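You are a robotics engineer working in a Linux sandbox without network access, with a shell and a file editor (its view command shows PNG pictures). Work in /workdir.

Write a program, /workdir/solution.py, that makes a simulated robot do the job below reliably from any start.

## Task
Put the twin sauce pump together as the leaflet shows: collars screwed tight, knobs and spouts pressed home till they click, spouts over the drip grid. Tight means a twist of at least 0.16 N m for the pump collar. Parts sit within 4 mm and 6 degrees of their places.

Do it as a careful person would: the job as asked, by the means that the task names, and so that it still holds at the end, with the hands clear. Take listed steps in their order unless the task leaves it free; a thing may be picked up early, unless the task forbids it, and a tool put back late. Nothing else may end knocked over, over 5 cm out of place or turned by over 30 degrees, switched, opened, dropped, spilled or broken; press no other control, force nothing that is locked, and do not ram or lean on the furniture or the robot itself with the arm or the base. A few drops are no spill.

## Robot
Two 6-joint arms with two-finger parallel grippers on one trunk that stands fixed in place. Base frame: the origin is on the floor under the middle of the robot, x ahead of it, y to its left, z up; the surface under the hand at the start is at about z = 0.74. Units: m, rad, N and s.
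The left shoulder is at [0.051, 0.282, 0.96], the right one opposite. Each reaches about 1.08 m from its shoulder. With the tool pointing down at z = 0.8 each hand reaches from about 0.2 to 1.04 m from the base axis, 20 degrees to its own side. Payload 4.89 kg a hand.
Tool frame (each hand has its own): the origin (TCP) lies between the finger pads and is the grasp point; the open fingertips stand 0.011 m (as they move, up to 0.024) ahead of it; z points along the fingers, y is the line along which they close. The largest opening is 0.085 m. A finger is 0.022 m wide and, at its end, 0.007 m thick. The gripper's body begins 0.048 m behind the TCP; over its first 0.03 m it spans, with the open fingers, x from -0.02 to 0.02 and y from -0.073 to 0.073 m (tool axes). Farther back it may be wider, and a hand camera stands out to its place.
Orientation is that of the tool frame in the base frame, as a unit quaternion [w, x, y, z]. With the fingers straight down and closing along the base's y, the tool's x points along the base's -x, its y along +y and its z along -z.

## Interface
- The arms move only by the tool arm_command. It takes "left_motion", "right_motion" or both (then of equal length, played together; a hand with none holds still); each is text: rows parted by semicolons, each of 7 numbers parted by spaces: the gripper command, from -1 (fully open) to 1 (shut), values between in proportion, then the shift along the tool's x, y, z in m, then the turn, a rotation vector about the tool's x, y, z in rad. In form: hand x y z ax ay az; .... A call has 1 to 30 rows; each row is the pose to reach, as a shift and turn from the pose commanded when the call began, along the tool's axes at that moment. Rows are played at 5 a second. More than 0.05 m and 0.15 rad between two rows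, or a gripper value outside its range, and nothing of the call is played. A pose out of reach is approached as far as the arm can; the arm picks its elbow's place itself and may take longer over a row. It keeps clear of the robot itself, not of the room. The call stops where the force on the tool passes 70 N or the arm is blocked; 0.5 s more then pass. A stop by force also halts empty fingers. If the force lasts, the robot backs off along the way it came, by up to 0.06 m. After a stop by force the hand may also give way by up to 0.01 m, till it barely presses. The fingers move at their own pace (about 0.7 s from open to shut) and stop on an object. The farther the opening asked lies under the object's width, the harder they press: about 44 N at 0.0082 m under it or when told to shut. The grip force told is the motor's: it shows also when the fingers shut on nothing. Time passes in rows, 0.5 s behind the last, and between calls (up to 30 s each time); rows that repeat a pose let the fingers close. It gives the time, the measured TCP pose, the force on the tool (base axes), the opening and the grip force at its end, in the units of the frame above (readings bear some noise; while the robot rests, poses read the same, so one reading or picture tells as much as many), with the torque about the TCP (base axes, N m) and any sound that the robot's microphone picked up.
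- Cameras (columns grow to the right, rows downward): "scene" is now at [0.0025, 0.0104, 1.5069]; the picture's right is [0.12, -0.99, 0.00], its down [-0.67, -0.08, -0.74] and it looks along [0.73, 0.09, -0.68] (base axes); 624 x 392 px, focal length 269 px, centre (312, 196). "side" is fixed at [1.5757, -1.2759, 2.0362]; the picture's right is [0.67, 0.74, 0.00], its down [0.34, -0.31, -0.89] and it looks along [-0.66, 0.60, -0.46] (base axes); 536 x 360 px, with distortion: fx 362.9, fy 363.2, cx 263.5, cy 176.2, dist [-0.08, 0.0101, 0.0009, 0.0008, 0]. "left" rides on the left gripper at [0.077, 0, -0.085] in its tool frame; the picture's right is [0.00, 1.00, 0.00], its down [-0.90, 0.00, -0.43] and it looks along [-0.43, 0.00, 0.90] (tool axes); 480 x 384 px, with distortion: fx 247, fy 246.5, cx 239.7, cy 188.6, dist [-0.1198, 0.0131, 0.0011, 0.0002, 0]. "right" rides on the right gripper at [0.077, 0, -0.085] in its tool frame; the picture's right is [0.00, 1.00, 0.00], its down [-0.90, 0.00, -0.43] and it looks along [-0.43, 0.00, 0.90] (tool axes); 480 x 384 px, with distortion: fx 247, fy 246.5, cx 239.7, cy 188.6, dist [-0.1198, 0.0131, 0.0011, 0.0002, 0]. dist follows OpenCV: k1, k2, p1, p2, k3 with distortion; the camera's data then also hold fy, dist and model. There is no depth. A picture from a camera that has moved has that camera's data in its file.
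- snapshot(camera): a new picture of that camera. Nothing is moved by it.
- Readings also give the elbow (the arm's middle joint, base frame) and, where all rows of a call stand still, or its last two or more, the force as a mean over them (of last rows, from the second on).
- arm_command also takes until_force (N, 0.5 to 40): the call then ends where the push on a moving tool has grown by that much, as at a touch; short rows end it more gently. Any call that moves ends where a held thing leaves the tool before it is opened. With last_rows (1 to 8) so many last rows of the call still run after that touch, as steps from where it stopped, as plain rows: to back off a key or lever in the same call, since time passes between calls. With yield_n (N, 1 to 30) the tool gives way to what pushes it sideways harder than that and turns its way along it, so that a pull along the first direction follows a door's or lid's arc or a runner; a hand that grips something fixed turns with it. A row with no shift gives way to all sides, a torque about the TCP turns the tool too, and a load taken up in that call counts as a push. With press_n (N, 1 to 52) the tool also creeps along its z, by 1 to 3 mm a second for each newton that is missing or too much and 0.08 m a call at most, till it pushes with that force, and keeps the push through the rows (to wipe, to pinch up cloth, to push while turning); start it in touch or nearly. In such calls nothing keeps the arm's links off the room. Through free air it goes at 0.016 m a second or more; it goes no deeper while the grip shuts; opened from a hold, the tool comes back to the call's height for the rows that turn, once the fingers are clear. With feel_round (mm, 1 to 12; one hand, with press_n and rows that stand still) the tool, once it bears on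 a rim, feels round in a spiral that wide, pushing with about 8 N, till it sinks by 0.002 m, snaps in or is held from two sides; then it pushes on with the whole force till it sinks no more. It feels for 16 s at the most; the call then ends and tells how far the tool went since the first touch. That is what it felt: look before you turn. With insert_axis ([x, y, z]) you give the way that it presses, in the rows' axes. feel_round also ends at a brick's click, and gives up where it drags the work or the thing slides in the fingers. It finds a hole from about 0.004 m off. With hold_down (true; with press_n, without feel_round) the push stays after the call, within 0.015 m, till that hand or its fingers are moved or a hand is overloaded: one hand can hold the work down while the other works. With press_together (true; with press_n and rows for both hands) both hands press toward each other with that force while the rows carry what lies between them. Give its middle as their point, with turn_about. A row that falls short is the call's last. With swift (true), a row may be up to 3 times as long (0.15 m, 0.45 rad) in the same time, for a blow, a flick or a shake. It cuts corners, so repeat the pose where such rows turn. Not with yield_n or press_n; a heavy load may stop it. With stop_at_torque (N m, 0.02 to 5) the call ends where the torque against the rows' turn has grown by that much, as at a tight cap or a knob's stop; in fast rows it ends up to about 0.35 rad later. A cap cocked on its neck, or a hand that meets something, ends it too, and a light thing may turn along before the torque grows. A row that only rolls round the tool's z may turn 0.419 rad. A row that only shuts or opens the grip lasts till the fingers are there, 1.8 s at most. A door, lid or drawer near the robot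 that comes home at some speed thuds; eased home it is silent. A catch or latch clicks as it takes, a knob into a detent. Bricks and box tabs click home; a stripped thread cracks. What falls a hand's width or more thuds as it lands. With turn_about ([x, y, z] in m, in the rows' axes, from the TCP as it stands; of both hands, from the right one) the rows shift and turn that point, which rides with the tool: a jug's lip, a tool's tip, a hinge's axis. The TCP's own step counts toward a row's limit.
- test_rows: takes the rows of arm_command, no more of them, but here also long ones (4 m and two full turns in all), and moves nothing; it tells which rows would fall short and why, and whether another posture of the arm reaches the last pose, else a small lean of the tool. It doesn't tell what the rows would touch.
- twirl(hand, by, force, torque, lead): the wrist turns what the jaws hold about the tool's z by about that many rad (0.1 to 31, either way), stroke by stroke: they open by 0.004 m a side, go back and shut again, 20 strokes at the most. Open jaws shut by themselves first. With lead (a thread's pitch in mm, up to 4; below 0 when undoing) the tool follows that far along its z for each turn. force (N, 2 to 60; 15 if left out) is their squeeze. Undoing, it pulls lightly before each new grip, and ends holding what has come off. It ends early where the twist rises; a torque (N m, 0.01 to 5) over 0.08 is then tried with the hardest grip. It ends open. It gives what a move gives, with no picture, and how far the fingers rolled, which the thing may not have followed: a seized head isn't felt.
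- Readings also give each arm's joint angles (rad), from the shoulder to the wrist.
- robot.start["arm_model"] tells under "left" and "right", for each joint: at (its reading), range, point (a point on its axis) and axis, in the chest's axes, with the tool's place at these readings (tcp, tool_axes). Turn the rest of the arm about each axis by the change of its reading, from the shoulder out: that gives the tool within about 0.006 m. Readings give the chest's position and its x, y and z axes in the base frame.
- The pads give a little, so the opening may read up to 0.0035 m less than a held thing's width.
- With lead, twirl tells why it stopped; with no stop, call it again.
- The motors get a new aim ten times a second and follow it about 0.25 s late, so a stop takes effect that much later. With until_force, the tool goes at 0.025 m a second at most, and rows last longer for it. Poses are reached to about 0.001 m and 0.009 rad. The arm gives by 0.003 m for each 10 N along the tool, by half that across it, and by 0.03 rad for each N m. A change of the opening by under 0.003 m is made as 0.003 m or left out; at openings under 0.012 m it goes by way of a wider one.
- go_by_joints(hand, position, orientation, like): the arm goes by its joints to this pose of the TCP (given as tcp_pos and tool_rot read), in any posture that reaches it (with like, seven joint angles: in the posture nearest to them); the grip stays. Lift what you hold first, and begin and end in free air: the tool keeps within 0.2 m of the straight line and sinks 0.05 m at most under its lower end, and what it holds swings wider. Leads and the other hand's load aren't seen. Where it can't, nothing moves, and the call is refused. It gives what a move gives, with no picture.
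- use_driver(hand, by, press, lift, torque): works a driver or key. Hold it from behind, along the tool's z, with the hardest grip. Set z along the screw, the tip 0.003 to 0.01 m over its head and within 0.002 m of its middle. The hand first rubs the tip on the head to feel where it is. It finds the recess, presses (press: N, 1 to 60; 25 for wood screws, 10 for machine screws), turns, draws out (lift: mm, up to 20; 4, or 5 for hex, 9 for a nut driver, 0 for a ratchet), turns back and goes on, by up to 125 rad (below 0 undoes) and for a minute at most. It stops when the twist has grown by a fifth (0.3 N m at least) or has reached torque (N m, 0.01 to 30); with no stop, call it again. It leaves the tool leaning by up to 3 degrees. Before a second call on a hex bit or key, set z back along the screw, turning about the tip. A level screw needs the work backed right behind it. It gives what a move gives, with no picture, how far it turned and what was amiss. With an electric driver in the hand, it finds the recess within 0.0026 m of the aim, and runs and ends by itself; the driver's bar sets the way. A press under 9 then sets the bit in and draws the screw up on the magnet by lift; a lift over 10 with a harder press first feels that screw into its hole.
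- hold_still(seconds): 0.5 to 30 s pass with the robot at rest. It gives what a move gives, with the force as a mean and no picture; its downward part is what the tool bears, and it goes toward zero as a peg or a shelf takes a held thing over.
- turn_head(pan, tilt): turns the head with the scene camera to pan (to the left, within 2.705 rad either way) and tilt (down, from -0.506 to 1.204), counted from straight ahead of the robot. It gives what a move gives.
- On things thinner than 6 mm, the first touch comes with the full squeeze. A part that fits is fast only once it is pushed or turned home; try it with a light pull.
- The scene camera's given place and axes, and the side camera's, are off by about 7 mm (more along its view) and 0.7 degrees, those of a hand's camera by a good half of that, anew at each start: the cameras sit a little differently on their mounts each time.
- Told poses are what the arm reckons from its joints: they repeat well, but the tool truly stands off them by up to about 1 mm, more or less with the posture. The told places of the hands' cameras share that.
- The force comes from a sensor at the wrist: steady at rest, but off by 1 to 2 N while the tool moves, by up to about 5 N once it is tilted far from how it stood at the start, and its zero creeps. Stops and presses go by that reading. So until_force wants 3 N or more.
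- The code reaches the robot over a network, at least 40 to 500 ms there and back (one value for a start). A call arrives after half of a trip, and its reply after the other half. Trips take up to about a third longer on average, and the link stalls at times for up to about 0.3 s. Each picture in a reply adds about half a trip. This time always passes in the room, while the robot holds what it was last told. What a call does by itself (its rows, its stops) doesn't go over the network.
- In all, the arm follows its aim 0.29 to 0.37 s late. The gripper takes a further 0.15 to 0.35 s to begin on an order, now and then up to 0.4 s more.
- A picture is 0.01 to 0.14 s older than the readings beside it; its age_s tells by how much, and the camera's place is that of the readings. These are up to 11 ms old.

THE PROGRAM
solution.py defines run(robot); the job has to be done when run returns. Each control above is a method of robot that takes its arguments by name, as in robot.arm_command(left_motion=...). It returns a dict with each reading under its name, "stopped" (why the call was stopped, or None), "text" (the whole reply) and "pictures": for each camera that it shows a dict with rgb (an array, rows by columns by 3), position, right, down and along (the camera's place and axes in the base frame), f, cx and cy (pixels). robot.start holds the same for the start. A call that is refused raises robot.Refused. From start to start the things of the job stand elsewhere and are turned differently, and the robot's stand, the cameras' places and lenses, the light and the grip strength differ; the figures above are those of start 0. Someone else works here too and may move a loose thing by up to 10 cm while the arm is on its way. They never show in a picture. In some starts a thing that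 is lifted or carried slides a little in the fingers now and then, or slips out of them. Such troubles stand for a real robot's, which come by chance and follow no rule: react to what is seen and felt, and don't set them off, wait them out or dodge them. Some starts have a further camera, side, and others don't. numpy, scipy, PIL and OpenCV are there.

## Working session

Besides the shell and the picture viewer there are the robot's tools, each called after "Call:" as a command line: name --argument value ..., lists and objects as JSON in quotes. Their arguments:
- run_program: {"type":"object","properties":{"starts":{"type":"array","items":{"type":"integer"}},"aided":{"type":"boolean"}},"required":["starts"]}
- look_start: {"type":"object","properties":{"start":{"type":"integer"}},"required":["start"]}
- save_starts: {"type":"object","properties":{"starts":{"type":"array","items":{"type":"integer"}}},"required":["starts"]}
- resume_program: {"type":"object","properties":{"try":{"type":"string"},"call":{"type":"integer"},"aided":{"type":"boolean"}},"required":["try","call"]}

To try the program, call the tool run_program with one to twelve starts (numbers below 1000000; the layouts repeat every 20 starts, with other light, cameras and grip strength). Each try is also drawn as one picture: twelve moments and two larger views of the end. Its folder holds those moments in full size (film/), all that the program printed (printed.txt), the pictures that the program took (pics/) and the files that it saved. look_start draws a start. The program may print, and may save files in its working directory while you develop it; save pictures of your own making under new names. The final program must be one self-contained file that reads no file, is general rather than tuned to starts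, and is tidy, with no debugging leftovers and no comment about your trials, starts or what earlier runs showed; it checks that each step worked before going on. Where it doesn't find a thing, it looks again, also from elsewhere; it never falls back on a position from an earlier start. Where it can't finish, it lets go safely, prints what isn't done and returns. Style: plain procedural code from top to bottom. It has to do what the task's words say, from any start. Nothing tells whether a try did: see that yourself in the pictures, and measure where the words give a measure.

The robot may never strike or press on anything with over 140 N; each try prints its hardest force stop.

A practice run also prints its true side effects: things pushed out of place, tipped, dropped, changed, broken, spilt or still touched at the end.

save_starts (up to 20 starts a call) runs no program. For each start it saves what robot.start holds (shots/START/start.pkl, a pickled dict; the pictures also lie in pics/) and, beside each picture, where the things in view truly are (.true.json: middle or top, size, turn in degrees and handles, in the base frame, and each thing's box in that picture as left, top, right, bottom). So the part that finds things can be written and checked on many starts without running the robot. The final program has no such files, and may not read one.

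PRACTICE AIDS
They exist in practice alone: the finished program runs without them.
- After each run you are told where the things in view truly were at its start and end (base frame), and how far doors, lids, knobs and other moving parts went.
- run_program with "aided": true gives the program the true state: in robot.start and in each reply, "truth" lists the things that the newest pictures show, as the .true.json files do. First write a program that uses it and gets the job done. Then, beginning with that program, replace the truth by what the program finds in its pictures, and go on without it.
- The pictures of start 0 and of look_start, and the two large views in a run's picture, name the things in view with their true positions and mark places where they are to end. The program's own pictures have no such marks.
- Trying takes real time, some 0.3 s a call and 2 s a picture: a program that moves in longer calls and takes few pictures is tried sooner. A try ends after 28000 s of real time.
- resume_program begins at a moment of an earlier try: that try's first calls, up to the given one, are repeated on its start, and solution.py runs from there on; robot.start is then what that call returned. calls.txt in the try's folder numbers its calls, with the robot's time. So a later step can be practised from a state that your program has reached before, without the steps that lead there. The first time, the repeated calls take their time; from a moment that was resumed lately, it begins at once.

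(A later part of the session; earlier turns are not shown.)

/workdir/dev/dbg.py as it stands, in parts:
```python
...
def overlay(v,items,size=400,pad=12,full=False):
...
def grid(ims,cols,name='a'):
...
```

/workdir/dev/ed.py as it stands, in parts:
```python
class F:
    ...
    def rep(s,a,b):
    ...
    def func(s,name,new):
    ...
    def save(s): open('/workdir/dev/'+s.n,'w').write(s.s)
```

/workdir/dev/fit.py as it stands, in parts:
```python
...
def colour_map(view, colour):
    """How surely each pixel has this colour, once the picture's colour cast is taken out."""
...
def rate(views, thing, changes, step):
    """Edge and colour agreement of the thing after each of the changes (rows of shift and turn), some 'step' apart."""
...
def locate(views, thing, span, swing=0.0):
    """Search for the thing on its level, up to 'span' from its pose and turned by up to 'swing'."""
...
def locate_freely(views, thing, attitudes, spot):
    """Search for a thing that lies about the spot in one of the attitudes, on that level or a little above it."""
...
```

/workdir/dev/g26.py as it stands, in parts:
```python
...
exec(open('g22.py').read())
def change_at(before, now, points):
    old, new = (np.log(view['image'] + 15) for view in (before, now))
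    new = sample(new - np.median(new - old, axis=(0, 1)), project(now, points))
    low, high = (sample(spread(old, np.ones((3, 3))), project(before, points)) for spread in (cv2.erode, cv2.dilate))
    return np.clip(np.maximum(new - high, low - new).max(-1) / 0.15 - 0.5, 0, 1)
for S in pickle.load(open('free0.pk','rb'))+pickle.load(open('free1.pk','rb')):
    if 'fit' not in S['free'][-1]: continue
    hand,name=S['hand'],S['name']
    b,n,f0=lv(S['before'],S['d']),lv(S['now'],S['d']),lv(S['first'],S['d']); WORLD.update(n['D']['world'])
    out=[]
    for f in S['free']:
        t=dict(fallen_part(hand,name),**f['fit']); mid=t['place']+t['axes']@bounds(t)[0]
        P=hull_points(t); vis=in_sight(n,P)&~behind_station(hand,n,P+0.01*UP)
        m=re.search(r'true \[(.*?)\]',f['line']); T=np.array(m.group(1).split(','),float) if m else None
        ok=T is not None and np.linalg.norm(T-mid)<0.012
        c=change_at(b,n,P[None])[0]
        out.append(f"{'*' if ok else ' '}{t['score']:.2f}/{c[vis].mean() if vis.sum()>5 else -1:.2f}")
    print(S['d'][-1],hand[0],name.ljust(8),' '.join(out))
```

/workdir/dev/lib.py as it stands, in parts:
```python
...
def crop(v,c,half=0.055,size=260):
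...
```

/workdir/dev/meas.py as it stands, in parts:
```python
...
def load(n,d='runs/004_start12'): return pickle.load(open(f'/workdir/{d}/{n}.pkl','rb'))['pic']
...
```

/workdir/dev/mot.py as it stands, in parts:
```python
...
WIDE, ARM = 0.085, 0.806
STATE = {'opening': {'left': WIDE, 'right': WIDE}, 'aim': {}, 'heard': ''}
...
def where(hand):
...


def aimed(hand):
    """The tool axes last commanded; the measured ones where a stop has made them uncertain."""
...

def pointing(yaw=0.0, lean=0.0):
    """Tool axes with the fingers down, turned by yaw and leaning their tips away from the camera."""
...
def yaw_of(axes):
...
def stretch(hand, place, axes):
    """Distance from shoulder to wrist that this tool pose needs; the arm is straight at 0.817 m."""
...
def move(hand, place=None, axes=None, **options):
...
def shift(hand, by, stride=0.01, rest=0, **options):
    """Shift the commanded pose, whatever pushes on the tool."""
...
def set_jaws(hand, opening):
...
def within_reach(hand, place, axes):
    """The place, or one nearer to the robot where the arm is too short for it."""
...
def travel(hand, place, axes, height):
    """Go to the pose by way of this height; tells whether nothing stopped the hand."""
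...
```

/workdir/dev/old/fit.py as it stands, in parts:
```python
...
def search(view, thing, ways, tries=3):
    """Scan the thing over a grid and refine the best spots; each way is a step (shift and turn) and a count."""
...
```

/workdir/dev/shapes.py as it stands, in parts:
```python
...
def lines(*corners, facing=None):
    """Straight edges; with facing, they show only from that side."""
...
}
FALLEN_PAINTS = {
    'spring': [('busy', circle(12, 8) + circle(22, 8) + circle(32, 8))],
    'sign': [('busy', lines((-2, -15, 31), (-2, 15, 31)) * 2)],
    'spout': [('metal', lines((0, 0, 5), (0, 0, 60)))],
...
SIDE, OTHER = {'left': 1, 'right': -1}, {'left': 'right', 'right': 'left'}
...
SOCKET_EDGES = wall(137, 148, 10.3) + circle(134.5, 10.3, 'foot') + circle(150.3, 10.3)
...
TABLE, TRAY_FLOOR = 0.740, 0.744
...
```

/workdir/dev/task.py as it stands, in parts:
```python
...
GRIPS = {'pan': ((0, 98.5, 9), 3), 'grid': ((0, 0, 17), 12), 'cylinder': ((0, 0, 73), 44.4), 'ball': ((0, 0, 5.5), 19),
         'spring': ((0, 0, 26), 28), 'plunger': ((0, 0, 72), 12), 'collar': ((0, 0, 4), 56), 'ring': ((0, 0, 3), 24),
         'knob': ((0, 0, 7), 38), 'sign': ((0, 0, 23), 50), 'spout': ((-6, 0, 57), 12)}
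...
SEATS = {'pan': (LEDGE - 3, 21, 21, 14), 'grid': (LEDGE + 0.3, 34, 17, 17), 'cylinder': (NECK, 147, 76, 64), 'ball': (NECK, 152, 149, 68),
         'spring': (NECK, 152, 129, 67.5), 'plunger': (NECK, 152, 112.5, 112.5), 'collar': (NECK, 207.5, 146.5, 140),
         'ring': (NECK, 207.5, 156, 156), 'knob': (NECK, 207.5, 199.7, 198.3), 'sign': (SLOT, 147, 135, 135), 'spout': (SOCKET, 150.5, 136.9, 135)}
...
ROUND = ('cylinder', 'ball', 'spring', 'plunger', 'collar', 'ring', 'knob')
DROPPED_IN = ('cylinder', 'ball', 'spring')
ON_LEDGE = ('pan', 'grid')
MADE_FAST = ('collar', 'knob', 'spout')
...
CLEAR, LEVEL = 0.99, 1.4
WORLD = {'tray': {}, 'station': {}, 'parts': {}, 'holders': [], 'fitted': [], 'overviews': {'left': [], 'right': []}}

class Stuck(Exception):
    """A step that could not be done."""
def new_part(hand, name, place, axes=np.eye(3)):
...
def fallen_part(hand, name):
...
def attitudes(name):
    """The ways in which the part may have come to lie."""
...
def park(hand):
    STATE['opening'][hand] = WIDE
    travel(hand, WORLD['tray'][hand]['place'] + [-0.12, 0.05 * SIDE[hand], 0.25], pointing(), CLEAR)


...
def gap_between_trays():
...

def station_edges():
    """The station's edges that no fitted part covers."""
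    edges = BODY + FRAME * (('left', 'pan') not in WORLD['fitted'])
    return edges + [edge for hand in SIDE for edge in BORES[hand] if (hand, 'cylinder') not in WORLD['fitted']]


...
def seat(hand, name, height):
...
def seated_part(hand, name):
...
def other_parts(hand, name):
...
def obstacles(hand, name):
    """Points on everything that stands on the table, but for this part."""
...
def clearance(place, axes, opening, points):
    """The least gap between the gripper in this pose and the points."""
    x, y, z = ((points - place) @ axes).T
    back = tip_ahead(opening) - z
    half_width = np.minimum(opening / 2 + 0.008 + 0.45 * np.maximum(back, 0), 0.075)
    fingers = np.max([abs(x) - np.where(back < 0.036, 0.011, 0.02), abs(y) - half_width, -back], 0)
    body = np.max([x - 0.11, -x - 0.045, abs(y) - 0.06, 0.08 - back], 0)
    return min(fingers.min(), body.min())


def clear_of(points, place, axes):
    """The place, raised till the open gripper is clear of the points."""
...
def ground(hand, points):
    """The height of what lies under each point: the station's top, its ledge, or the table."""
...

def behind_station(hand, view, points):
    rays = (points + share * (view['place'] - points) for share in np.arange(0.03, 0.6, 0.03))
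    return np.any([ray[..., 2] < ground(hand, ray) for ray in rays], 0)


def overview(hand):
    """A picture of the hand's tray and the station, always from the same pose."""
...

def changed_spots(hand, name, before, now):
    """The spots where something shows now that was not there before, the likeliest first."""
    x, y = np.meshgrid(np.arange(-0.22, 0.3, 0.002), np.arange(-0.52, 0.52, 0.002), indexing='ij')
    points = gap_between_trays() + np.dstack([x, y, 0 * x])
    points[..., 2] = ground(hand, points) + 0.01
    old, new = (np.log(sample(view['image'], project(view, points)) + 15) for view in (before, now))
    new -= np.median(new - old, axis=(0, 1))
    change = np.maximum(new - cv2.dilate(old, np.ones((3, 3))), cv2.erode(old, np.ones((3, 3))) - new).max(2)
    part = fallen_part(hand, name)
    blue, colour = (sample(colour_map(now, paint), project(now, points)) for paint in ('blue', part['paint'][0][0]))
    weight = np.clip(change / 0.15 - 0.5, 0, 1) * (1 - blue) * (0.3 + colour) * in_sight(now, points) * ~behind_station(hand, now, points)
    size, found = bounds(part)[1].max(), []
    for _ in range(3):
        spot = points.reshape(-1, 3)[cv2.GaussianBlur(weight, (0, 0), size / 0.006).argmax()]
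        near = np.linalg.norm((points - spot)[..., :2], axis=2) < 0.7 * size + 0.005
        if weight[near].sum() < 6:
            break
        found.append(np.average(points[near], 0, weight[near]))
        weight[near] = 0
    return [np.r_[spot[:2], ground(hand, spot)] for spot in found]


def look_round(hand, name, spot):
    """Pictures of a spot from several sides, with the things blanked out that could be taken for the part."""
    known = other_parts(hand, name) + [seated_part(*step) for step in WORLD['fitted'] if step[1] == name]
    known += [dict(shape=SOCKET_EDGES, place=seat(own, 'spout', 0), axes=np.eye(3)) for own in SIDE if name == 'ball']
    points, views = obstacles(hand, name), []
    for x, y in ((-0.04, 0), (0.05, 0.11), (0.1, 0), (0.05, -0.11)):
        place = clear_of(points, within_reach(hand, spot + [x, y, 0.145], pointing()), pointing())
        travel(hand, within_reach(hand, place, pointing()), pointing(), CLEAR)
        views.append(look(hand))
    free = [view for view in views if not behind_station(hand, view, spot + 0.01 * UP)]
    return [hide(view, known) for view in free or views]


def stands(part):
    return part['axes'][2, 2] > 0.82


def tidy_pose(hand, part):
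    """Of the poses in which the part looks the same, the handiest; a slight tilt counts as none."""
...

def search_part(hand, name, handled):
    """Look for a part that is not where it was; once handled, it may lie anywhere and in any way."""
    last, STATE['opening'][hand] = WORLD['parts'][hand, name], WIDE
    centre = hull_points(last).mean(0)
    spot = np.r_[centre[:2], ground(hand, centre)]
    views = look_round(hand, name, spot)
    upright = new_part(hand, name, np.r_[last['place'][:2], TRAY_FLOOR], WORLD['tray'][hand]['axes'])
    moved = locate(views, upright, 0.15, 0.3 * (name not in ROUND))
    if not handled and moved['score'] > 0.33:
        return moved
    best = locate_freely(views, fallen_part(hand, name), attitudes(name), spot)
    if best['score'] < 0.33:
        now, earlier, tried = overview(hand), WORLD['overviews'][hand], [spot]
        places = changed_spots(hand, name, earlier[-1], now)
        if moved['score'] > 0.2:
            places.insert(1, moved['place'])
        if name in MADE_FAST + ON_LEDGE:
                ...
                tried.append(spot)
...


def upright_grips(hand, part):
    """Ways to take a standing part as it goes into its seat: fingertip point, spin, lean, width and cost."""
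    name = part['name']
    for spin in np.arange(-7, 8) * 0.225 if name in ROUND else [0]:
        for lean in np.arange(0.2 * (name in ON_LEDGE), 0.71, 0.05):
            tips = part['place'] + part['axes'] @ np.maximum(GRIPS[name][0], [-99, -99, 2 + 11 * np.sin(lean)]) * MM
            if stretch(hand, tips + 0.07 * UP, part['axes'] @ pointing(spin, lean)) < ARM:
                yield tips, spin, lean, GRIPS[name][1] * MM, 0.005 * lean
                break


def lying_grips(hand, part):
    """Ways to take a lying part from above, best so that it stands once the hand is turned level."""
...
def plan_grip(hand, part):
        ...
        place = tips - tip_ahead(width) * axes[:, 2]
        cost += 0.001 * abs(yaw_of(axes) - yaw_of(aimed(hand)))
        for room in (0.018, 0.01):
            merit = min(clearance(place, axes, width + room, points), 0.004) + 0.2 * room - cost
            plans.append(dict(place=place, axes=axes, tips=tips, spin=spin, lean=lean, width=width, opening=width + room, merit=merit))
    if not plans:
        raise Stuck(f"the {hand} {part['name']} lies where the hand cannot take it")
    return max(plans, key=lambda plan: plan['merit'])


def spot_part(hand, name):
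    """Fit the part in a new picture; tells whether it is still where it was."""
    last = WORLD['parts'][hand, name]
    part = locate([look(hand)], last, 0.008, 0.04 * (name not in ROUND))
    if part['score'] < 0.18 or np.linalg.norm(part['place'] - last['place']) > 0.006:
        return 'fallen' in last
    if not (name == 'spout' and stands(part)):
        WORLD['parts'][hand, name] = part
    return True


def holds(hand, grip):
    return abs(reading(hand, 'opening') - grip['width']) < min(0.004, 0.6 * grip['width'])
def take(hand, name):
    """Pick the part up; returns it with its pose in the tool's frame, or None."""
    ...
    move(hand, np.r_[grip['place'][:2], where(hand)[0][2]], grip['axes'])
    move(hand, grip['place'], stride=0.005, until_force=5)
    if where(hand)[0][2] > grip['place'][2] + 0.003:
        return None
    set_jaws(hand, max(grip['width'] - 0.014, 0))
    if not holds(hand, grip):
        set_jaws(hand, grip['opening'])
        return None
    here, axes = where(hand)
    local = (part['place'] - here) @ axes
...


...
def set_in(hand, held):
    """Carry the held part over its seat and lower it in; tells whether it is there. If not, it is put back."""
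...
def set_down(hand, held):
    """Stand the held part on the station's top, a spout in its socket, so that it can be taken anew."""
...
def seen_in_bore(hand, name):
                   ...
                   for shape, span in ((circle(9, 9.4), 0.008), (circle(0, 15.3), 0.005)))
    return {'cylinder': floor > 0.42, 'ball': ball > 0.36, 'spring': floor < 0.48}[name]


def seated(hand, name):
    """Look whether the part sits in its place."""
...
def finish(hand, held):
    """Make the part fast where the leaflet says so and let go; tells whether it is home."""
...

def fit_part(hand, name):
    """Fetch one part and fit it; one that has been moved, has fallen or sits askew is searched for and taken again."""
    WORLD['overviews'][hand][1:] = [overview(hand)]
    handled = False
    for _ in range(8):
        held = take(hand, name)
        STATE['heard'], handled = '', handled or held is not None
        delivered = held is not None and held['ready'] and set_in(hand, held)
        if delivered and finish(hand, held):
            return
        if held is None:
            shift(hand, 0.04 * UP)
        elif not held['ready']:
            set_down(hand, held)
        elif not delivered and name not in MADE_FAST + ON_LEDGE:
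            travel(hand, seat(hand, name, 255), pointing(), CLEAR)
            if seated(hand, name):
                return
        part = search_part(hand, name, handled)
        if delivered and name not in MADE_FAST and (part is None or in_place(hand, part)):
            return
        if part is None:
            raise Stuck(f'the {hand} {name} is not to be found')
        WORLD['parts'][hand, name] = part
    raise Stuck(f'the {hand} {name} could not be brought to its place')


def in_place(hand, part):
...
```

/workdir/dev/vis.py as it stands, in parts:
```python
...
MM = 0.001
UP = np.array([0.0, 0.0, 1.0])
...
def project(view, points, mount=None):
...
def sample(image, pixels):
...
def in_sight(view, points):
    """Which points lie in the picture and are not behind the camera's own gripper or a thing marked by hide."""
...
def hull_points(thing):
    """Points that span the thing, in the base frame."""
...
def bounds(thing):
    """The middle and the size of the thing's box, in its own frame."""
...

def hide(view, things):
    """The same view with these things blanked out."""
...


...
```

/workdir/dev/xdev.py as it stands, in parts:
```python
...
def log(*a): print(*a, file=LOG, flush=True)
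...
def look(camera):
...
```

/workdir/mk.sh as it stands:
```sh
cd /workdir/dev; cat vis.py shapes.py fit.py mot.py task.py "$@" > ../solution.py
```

```bash
cd /workdir/dev; ps aux | grep "g22" | grep -v grep | cut -c1-150; cat f0.txt f1.txt; ls -la free*.pk; kill -- -$(cat /tmp/bash_jobs.1000/d945e77ea4f0/pid) 2>/dev/null; python g26.py
```

```text
20 112
20 112
-rw-r--r-- 1 agent agent 21199 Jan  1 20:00 free0.pk
-rw-r--r-- 1 agent agent 29473 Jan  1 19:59 free1.pk
0 l pan      *0.31/0.60  0.19/0.31 *0.31/0.58  0.13/0.28  0.05/0.01  0.10/0.06
1 l spring    0.03/0.04 *0.38/0.93  0.10/-1.00  0.19/0.02  0.21/0.01  0.22/0.00
1 l ring      0.00/0.00 *0.57/1.00
2 l spout     0.22/0.01  0.32/0.04  0.13/0.02  0.03/0.15  0.14/0.05  0.25/0.00  0.13/0.00  0.42/0.02  0.39/0.01
3 l sign      0.13/0.71 *0.32/0.77 *0.36/0.91  0.04/0.30  0.05/0.00  0.08/0.00
4 l pan       0.02/0.58 *0.40/0.99  0.05/0.12  0.03/0.00  0.18/0.57
4 r sign      0.12/0.73 *0.44/1.00
5 l cylinder  0.07/0.01 *0.59/0.88
5 l spring   *0.21/0.44 *0.27/0.44  0.13/-1.00  0.02/-1.00  0.19/0.01  0.40/0.00  0.21/0.00
5 r ring      0.24/0.75 *0.58/0.92
0 r ball      0.00/0.38 *0.40/0.97  0.35/0.53  0.05/0.43  0.30/0.00  0.13/0.00  0.16/0.00
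1 r spring   *0.28/0.63 *0.30/0.61  0.24/0.58  0.04/0.01  0.48/0.00
2 l cylinder  0.07/0.17  0.23/0.04  0.13/0.05  0.02/0.00  0.28/0.01  0.23/0.00
3 l plunger   0.07/0.05  0.19/0.02  0.07/0.10  0.15/0.00  0.24/0.00  0.21/0.00
3 l spout    *0.30/0.95 *0.27/0.89  0.12/-1.00  0.11/0.13  0.19/0.24  0.22/0.00  0.33/0.04  0.17/0.10  0.31/0.01
4 l ball      0.00/0.50 *0.33/0.99  0.33/0.01  0.26/0.00  0.25/0.00  0.15/0.00  0.09/0.00
4 l spout    *0.20/0.00  0.32/0.05 *0.19/0.00  0.03/0.00  0.30/0.02  0.25/0.00  0.16/0.01  0.33/0.01  0.32/0.09
5 l ball     *0.29/0.00  0.09/0.00  0.25/0.00  0.27/0.08  0.25/0.00  0.17/0.00  0.10/0.00
5 r plunger  *0.33/0.68 *0.59/0.79
5 l spout     0.16/0.09 *0.31/0.87  0.04/0.01  0.21/0.04  0.23/0.00  0.15/0.01  0.34/0.02
```

```bash
cd /workdir/dev; cat > g27.py <<'E'
exec(open('lib.py').read())
ims=[]
for d in sorted(glob.glob('/workdir/runs/02[456]_*')):
    L=open(d+'/log.txt').read().split('\n'); out={'left':[], 'right':[]}
    for i,l in enumerate(L):
        if l.startswith('  SEATED') and l.split()[2] in DROPPED_IN:
            s=[re.search(r' s (\S+)',x).group(1) for x in L[i-2:i]]; n=int(L[i-3].split()[1][1:])
            out[l.split()[1]].append(f"{l.split()[2][0]}{l.split()[3][0]} {s[0][1:]}/{s[1][1:]}")
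            if d.endswith(('026_start3','026_start4')) and l.split()[1]=='left':
                v=lv(n,d); WORLD.update(v['D']['world']); ims.append(crop(v,seat('left','ball',68),0.03,200)); print(d[-10:],l)
    print(d[-11:],' '.join(out['left']),'|',' '.join(out['right']))
grid(ims,5,'b')
E
python g27.py | cut -c1-200
```

```text
024_start19 cF .11/.09 cT .23/.67 bF .24/.70 bT .66/.70 sF .67/.70 sT .56/.40 | cF .00/.00 cT .20/.65 bF .19/.64 bT .65/.67 sF .66/.67 sT .49/.29
024_start27 cF .09/.04 cT .23/.69 bF .23/.67 bT .63/.69 sF .66/.70 sT .52/.40 | cF .01/.01 cT .21/.60 bF .20/.61 bT .61/.61 sF .63/.62 sT .52/.36
/024_start6 cF .11/.05 cT .19/.66 bF .22/.65 bT .63/.67 sF .64/.67 sT .57/.37 | cF .01/.01 cT .21/.63 bF .22/.63 bT .61/.66 sF .63/.66 sT .53/.35
/025_start0 cT .16/.55 bF .19/.57 | cT .19/.63 bF .20/.63 bT .67/.66 sT .52/.33
/025_start1 cT .19/.63 bT .65/.67 sT .50/.39 | cT .24/.66 bT .70/.69 sF .70/.66
/025_start2 cT .20/.71 bF .25/.71 | cF .03/.02 cT .26/.69 bT .61/.69 sT .56/.39
/025_start3 cF .12/.06 | cT .23/.64 bT .63/.64 sT .49/.33
/025_start4 cT .20/.66 bF .23/.68 | cT .21/.64 bT .60/.62 sT .53/.29
/025_start5 cT .23/.64 bF .21/.62 | cT .21/.64 bT .65/.64 sF .67/.66
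/026_start0 cT .19/.56 bT .50/.59 sT .46/.29 | cT .21/.65 bF .20/.65
/026_start1 cT .19/.65 bT .64/.67 sF .66/.66 sT .54/.39 | cT .22/.66 bT .56/.56 sF .56/.54
/026_start2 cF .15/.10 | cF .02/.01 cT .25/.67 bT .52/.57 sF .51/.55 sT .57/.34
026_start3   SEATED left cylinder False
026_start3   SEATED left cylinder True
026_start3   SEATED left ball True
026_start3   SEATED left spring True
/026_start3 cF .11/.05 cT .19/.60 bT .40/.48 sT .43/.48 | cT .22/.63 bT .65/.65 sT .43/.34
026_start4   SEATED left cylinder True
026_start4   SEATED left ball False
026_start4   SEATED left ball True
026_start4   SEATED left spring False
026_start4   SEATED left spring True
/026_start4 cT .22/.69 bF .21/.65 bT .64/.67 sF .60/.66 sT .49/.32 | cT .20/.63 bT .58/.63 sT .49/.31
/026_start5 cF .12/.08 cT .23/.63 bT .56/.65 sF .56/.63 | cT .21/.67 bT .52/.53 sT .52/.33
```

View /workdir/pics/b.png

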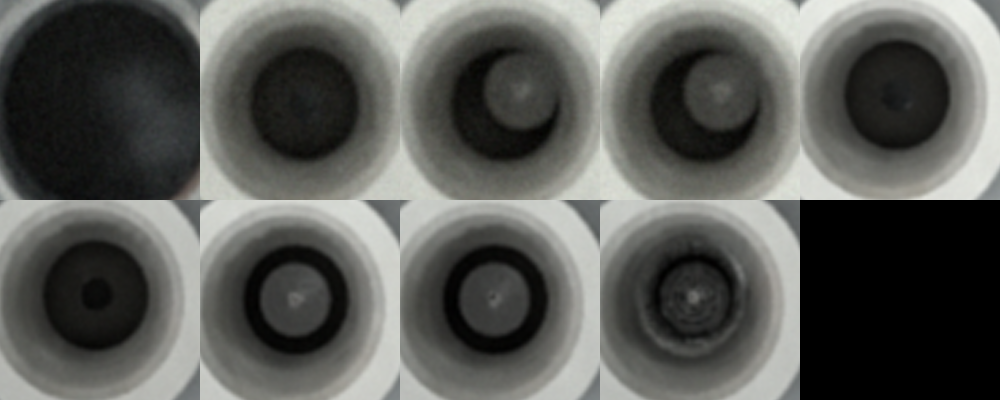

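```bash
cd /workdir/dev; cat > g28.py <<'E'
__name__='x'
exec(open('g22.py').read())
A=pickle.load(open('free0.pk','rb'))+pickle.load(open('free1.pk','rb')); ims=[]
for d,hand,name,k in (('2','left','cylinder',1),('0','right','ball',2)):
    S=[S for S in A if S['d'][-1]==d and S['hand']==hand and S['name']==name][0]; f=S['free'][k]
    t=dict(fallen_part(hand,name),**f['fit'])
    ims+=[overlay(lv(S['before'],S['d']),[t],380,full=True),overlay(lv(S['now'],S['d']),[],380,full=True)]
    ims+=[np.ascontiguousarray(overlay(lv(n,S['d']),[t],380,30)[38:-38]) for n in f['views'][1:3]]
grid(ims,4,'b')
E
python g28.py; grep -n "thud" ../runs/026_start2/log.txt | cut -c1-150
```

```text
116:     168 left {} [ 799.3  449.8 1007.6] F [0.2, 0.4, -0.8] o 0.0851 g 0.1  ['heard: thud']
117:     169 left {} [ 799.3  449.8 1007.6] F [-0.2, 0.1, -1.0] o 0.0851 g 0.1  ['heard: thud, thud']
548:     1135 right {} [788.6 -20.4 918. ] F [0.4, 0.1, 0.1] o 0.0281 g 0.1  ['heard: thud']
```

View /workdir/pics/b.png

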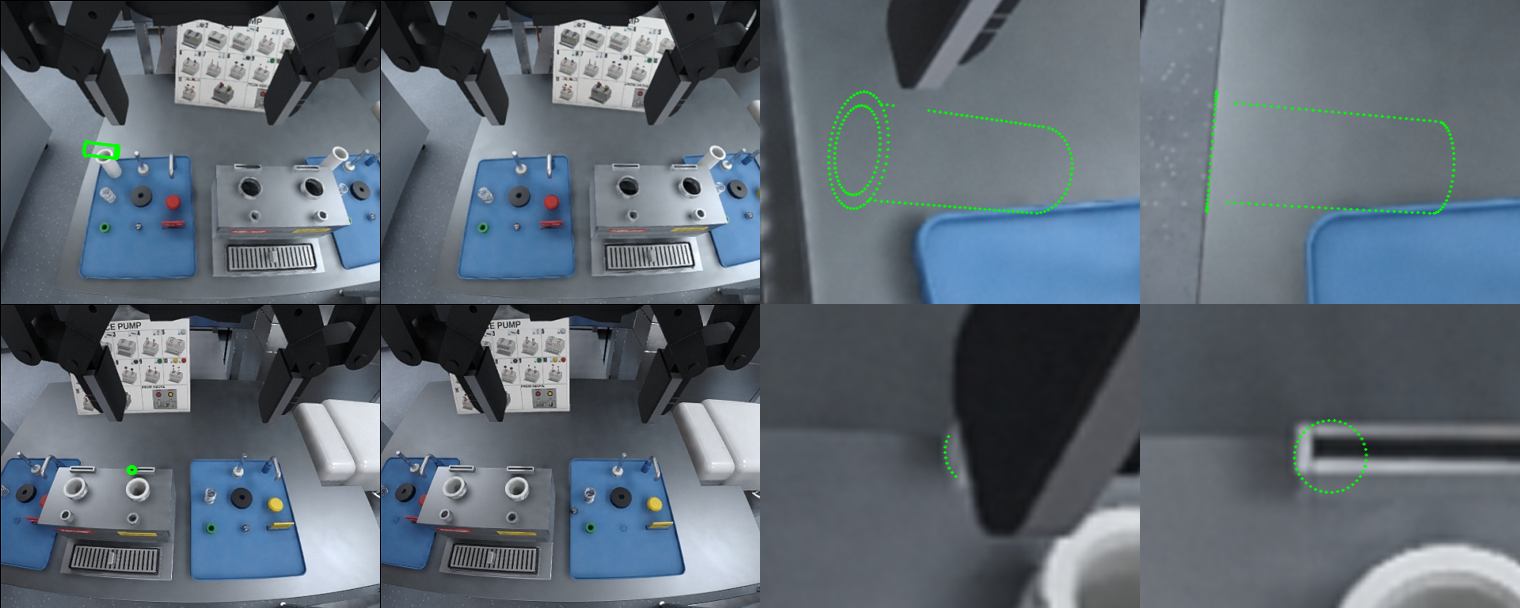

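```bash
cd /workdir; python - <<'E'
from PIL import Image
a=Image.open('start0/pics/000_side.png').convert('RGB'); b=Image.open('start0/pics/000_scene.png').convert('RGB')
o=Image.new('RGB',(a.width+b.width,max(a.height,b.height))); o.paste(a,(0,0)); o.paste(b,(a.width,0)); o.resize((int(o.width*1.3),int(o.height*1.3))).save('pics/b.png')
E
```

```text
(no output)
```

View /workdir/pics/b.png

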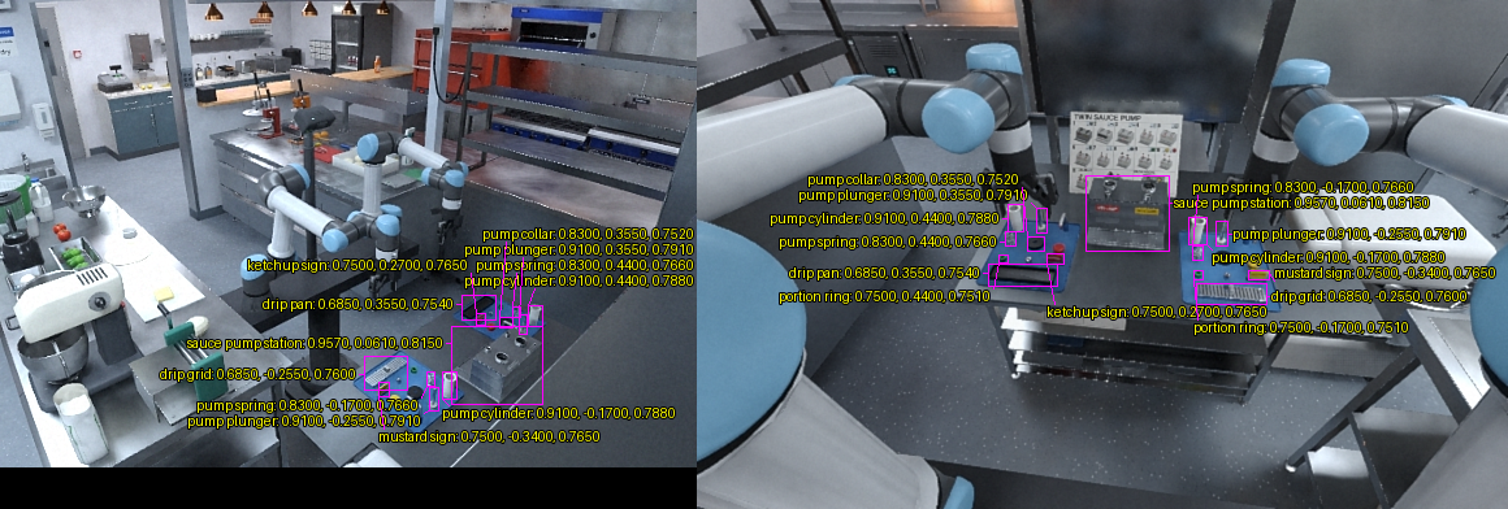

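```bash
cd /workdir/dev; cp task.py ../bak/task_w6a.py; python - <<'E'
from ed import F
t=F('task.py')
t.rep("WORLD['tray'][hand]['place'] + [-0.12, 0.05 * SIDE[hand], 0.25], pointing(), CLEAR)","WORLD['tray'][hand]['place'] + [-0.22, 0.17 * SIDE[hand], 0.28], pointing(), CLEAR)")
t.rep("-x - 0.045, abs(y) - 0.06","-x - 0.053, abs(y) - 0.06")
t.rep("'fitted': [], 'overviews': {'left': [], 'right': []}}","'fitted': [], 'overviews': {'left': [], 'right': []}, 'blocked': []}")
t.func('changed_spots','''
def change_at(before, now, points):
    """How surely two overviews differ at each of the points."""
    old, new = (np.log(view['image'] + 15) for view in (before, now))
    new = sample(new - np.median(new - old, axis=(0, 1)), project(now, points))
    low, high = (sample(spread(old, np.ones((3, 3))), project(before, points)) for spread in (cv2.erode, cv2.dilate))
    return np.clip(np.maximum(new - high, low - new).max(-1) / 0.15 - 0.5, 0, 1)


def changed_spots(hand, name, before, now, highest):
    """The spots, up to this height, where something shows now that was not there before; the likeliest come first."""
    x, y = np.meshgrid(np.arange(-0.22, 0.3, 0.002), np.arange(-0.24, 0.52, 0.002), indexing='ij')
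    points = gap_between_trays() + np.dstack([x, SIDE[hand] * y, 0 * x])
    points[..., 2] = ground(hand, points) + 0.01
    part = fallen_part(hand, name)
    blue, colour = (sample(colour_map(now, paint), project(now, points)) for paint in ('blue', part['paint'][0][0]))
    visible = in_sight(now, points) & ~behind_station(hand, now, points) & (points[..., 2] < highest)
    weight = change_at(before, now, points) * (1 - blue) * (0.3 + colour) * visible
    size, found = bounds(part)[1].max(), []
    for _ in range(3):
        spot = points.reshape(-1, 3)[cv2.GaussianBlur(weight, (0, 0), size / 0.006).argmax()]
        near = np.linalg.norm((points - spot)[..., :2], axis=2) < 0.7 * size + 0.005
        if weight[near].sum() < 6:
            break
        found.append(on_ground(hand, np.average(points[near], 0, weight[near])))
        weight[near] = 0
    return found


def novelty(hand, part, now):
    """How surely the part is something new in the overview, and not a likeness of what stood there before."""
    points = hull_points(part)
    points = points[in_sight(now, points) & ~behind_station(hand, now, points + 0.01 * UP)]
    if len(points) < 6:
        return 0.7
    first, latest = WORLD['overviews'][hand]
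    earlier = [latest] if ground(hand, middle_of(part)) > TRAY_FLOOR else [latest, first]
    return min(max(change_at(before, now, points).mean() for before in earlier) / 0.4, 1)
''')
t.rep("def behind_station(hand, view, points):","""def on_ground(hand, point):
    return np.r_[point[:2], ground(hand, point)]


def behind_station(hand, view, points):""")
t.func('look_round','''
def look_round(hand, name, spot):
    """Pictures of a spot from several sides, with the things blanked out that could be taken for the part."""
    known = other_parts(hand, name) + [seated_part(*step) for step in WORLD['fitted'] if step[1] == name]
    if name == 'ball':
        known += [dict(shape=SOCKET_EDGES, place=seat(own, 'spout', 0), axes=np.eye(3)) for own in SIDE]
    points, views = obstacles(hand, name), []
    for x, y in ((-0.04, 0), (0.05, 0.11), (0.1, 0), (0.05, -0.11)):
        place = spot + [x, y, 0.145]
        place[1] += SIDE[hand] * max(trespass(hand, place), 0)
        place = clear_of(points, within_reach(hand, place, pointing()), pointing())
        travel(hand, within_reach(hand, place, pointing()), pointing(), CLEAR)
        views.append(look(hand))
    free = [view for view in views if not behind_station(hand, view, spot + 0.01 * UP)]
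    return [hide(view, known) for view in free or views]
''')
t.rep("def station_edges():",'''def trespass(hand, place):
    """How far the place lies inside the room that is kept for the other arm."""
    return SIDE[hand] * (gap_between_trays()[1] - place[1]) - 0.25


def station_edges():''')
t.func('search_part','''
def text_up(views, sign):
    """The sign, turned the way in which its lettering shows in the upper half."""
    flip = np.diag([1, -1, -1])
    flipped = dict(sign, axes=sign['axes'] @ flip, place=2 * middle_of(sign) - sign['place'])
    return max(sign, flipped, key=lambda way: rate(views, dict(way, paint=[('busy', LETTERING)]), np.zeros((1, 6)), 0)[1, 0])


def search_part(hand, start, handled):
    """Look for a part that is not where it was. Once handled, it may lie anywhere and in any way."""
    name, STATE['opening'][hand] = start['name'], WIDE
    last = on_ground(hand, middle_of(WORLD['parts'][hand, name]))
    if not handled:
        upright = new_part(hand, name, np.r_[last[:2], TRAY_FLOOR], WORLD['tray'][hand]['axes'])
        moved = locate(look_round(hand, name, last), upright, 0.15, 0.3 * (name not in ROUND))
        if moved['score'] > (0.2 if np.linalg.norm(moved['place'] - start['place']) < 0.015 else 0.33):
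            return moved
    now, (first, latest) = overview(hand), WORLD['overviews'][hand]
    changed = changed_spots(hand, name, latest, now, CLEAR)
    places = [last] + changed + [seat(hand, name, SEATS[name][2])] + changed_spots(hand, name, first, now, TRAY_FLOOR + 0.015)
    tried, best = [], {'score': 0.12}
    while places:
        spot = places.pop(0)
        if any(np.linalg.norm(spot - other) < 0.012 for other in tried):
            continue
        tried.append(spot)
        views = look_round(hand, name, spot)
        found = locate_freely(views, fallen_part(hand, name), attitudes(name), spot)
        if np.linalg.norm(middle_of(found) - middle_of(start)) > 0.015:
            found['score'] *= novelty(hand, found, now)
        if found['score'] > best['score']:
            best = text_up(views, found) if name == 'sign' else found
            places = [np.r_[middle_of(best)[:2], spot[2]]] + (places if best['score'] < 0.26 else [])
    return tidy_pose(hand, best) if best['score'] > 0.17 else None
''')
t.func('upright_grips','''
def upright_grips(hand, part):
    """Ways to take a standing part as it goes into its seat: fingertip point, spin, lean, width and cost."""
    name = part['name']
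    for spin in np.arange(-7, 8) * 0.225 if name in ROUND else [0]:
        ways = []
        for lean in np.arange(0.2 * (name in ON_LEDGE), 0.71, 0.05):
            tips = part['place'] + part['axes'] @ np.maximum(GRIPS[name][0], [-99, -99, 2 + 11 * np.sin(lean)]) * MM
            if stretch(hand, tips + 0.07 * UP, part['axes'] @ pointing(spin, lean)) < ARM:
                ways.append((tips, spin, lean, GRIPS[name][1] * MM, 0.005 * lean + 0.004 * bool(ways)))
        yield from ways[::4]
''')
t.rep("""        cost += 0.001 * abs(yaw_of(axes) - yaw_of(aimed(hand)))
""","""        cost += 0.001 * abs(yaw_of(axes) - yaw_of(aimed(hand)))
        cost += 0.01 * sum(np.trace(axes.T @ grip['axes']) > 2.9 and np.linalg.norm(tips - grip['tips']) < 0.01 for grip in WORLD['blocked'])
""")
t.rep("""    if not plans:
""","""    if not plans or trespass(hand, part['place']) > 0:
""")
t.func('spot_part','''
def spot_part(hand, name):
    """Fit the part in a new picture; tells whether it is still where it was. From above, a spout shows too thin to gain by it."""
    last = WORLD['parts'][hand, name]
    part = locate([look(hand)], last, 0.008, 0.04 * (name not in ROUND))
    if name == 'spout' and stands(last):
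        return 'fallen' in last or (part['score'] > 0.18 and abs((part['place'] - last['place']) @ last['axes'][:, 1]) < 0.005)
    if part['score'] < 0.18 or np.linalg.norm(part['place'] - last['place']) > 0.006:
        return 'fallen' in last
    WORLD['parts'][hand, name] = part
    return True
''')
t.rep("""    move(hand, grip['place'], stride=0.005, until_force=5)
    if where(hand)[0][2] > grip['place'][2] + 0.003:
        return None
    set_jaws(hand, max(grip['width'] - 0.014, 0))
    if not holds(hand, grip):
        set_jaws(hand, grip['opening'])
        return None
""","""    move(hand, grip['place'], stride=0.005, until_force=5)
    if where(hand)[0][2] < grip['place'][2] + 0.003:
        set_jaws(hand, max(grip['width'] - 0.014, 0))
    if not holds(hand, grip):
        set_jaws(hand, grip['opening'])
        WORLD['blocked'].append(grip)
        return None
""")
t.rep("""    return {'cylinder': floor > 0.42, 'ball': ball > 0.36, 'spring': floor < 0.48}[name]""","""    if name == 'spring':
        return floor < 0.82 * WORLD['floor']
    WORLD['floor'] = floor""".replace("WORLD['floor']","WORLD['floors'][hand]")+"""
    return ball > 0.33 if name == 'ball' else floor > 0.42""")
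t.rep("'blocked': []}","'floors': {}, 'blocked': []}")
t.func('fit_part','''
def fit_part(hand, name):
    """Fetch one part and fit it; one that has been moved, has fallen or sits askew is searched for and taken again."""
    view = overview(hand)
    WORLD['overviews'][hand] = WORLD['overviews'].get(hand, [view])[0], view
    start, handled, WORLD['blocked'] = WORLD['parts'][hand, name], False, []
    for _ in range(8):
        held = take(hand, name)
        STATE['heard'], handled = '', handled or held is not None
        delivered = held is not None and held['ready'] and set_in(hand, held)
        if delivered and finish(hand, held):
            return
        if held is None:
            shift(hand, 0.04 * UP)
        elif not held['ready']:
            set_down(hand, held)
        elif not delivered and fell_in(hand, name):
            return
        part = search_part(hand, start, handled)
        if delivered and name not in MADE_FAST and (part is None or in_place(hand, part)):
            return
        if part is None:
            raise Stuck(f'the {hand} {name} is not to be found')
        WORLD['parts'][hand, name] = part
    raise Stuck(f'the {hand} {name} could not be brought to its place')
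''')
t.rep("def fit_part(hand, name):",'''def fell_in(hand, name):
    """Whether a part that has left the fingers over its seat has gone in by itself."""
    if name in MADE_FAST + ON_LEDGE or np.linalg.norm((where(hand)[0] - seat(hand, name, 0))[:2]) > 0.07:
        return False
    travel(hand, seat(hand, name, 255), pointing(), CLEAR)
    return seated(hand, name)


def fit_part(hand, name):''')
t.rep("'overviews': {'left': [], 'right': []}, ","'overviews': {}, ")
v=F('vis.py')
v.rep("def hide(view, things):",'''def middle_of(thing):
    points = hull_points(thing)
    return (points.min(0) + points.max(0)) / 2


def hide(view, things):''')
s=F('shapes.py')
s.rep("FALLEN_PAINTS = {","LETTERING = lines((-2, -16, 28), (-2, 16, 28), facing=(-1, 0, 0)) + lines((2, -16, 28), (2, 16, 28), facing=(1, 0, 0))\nFALLEN_PAINTS = {")
s.rep("[('busy', lines((-2, -15, 31), (-2, 15, 31)) * 2)]","[('busy', LETTERING * 2)]")
E
grep -n "def text_up" -A5 task.py
```

```text
353:def text_up(views, sign):
354-    """The sign, turned the way in which its lettering shows in the upper half."""
355-    flip = np.diag([1, -1, -1])
356-    flipped = dict(sign, axes=sign['axes'] @ flip, place=2 * middle_of(sign) - sign['place'])
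357-    return max(sign, flipped, key=lambda way: rate(views, dict(way, paint=[('busy', LETTERING)]), np.zeros((1, 6)), 0)[1, 0])
358-
```

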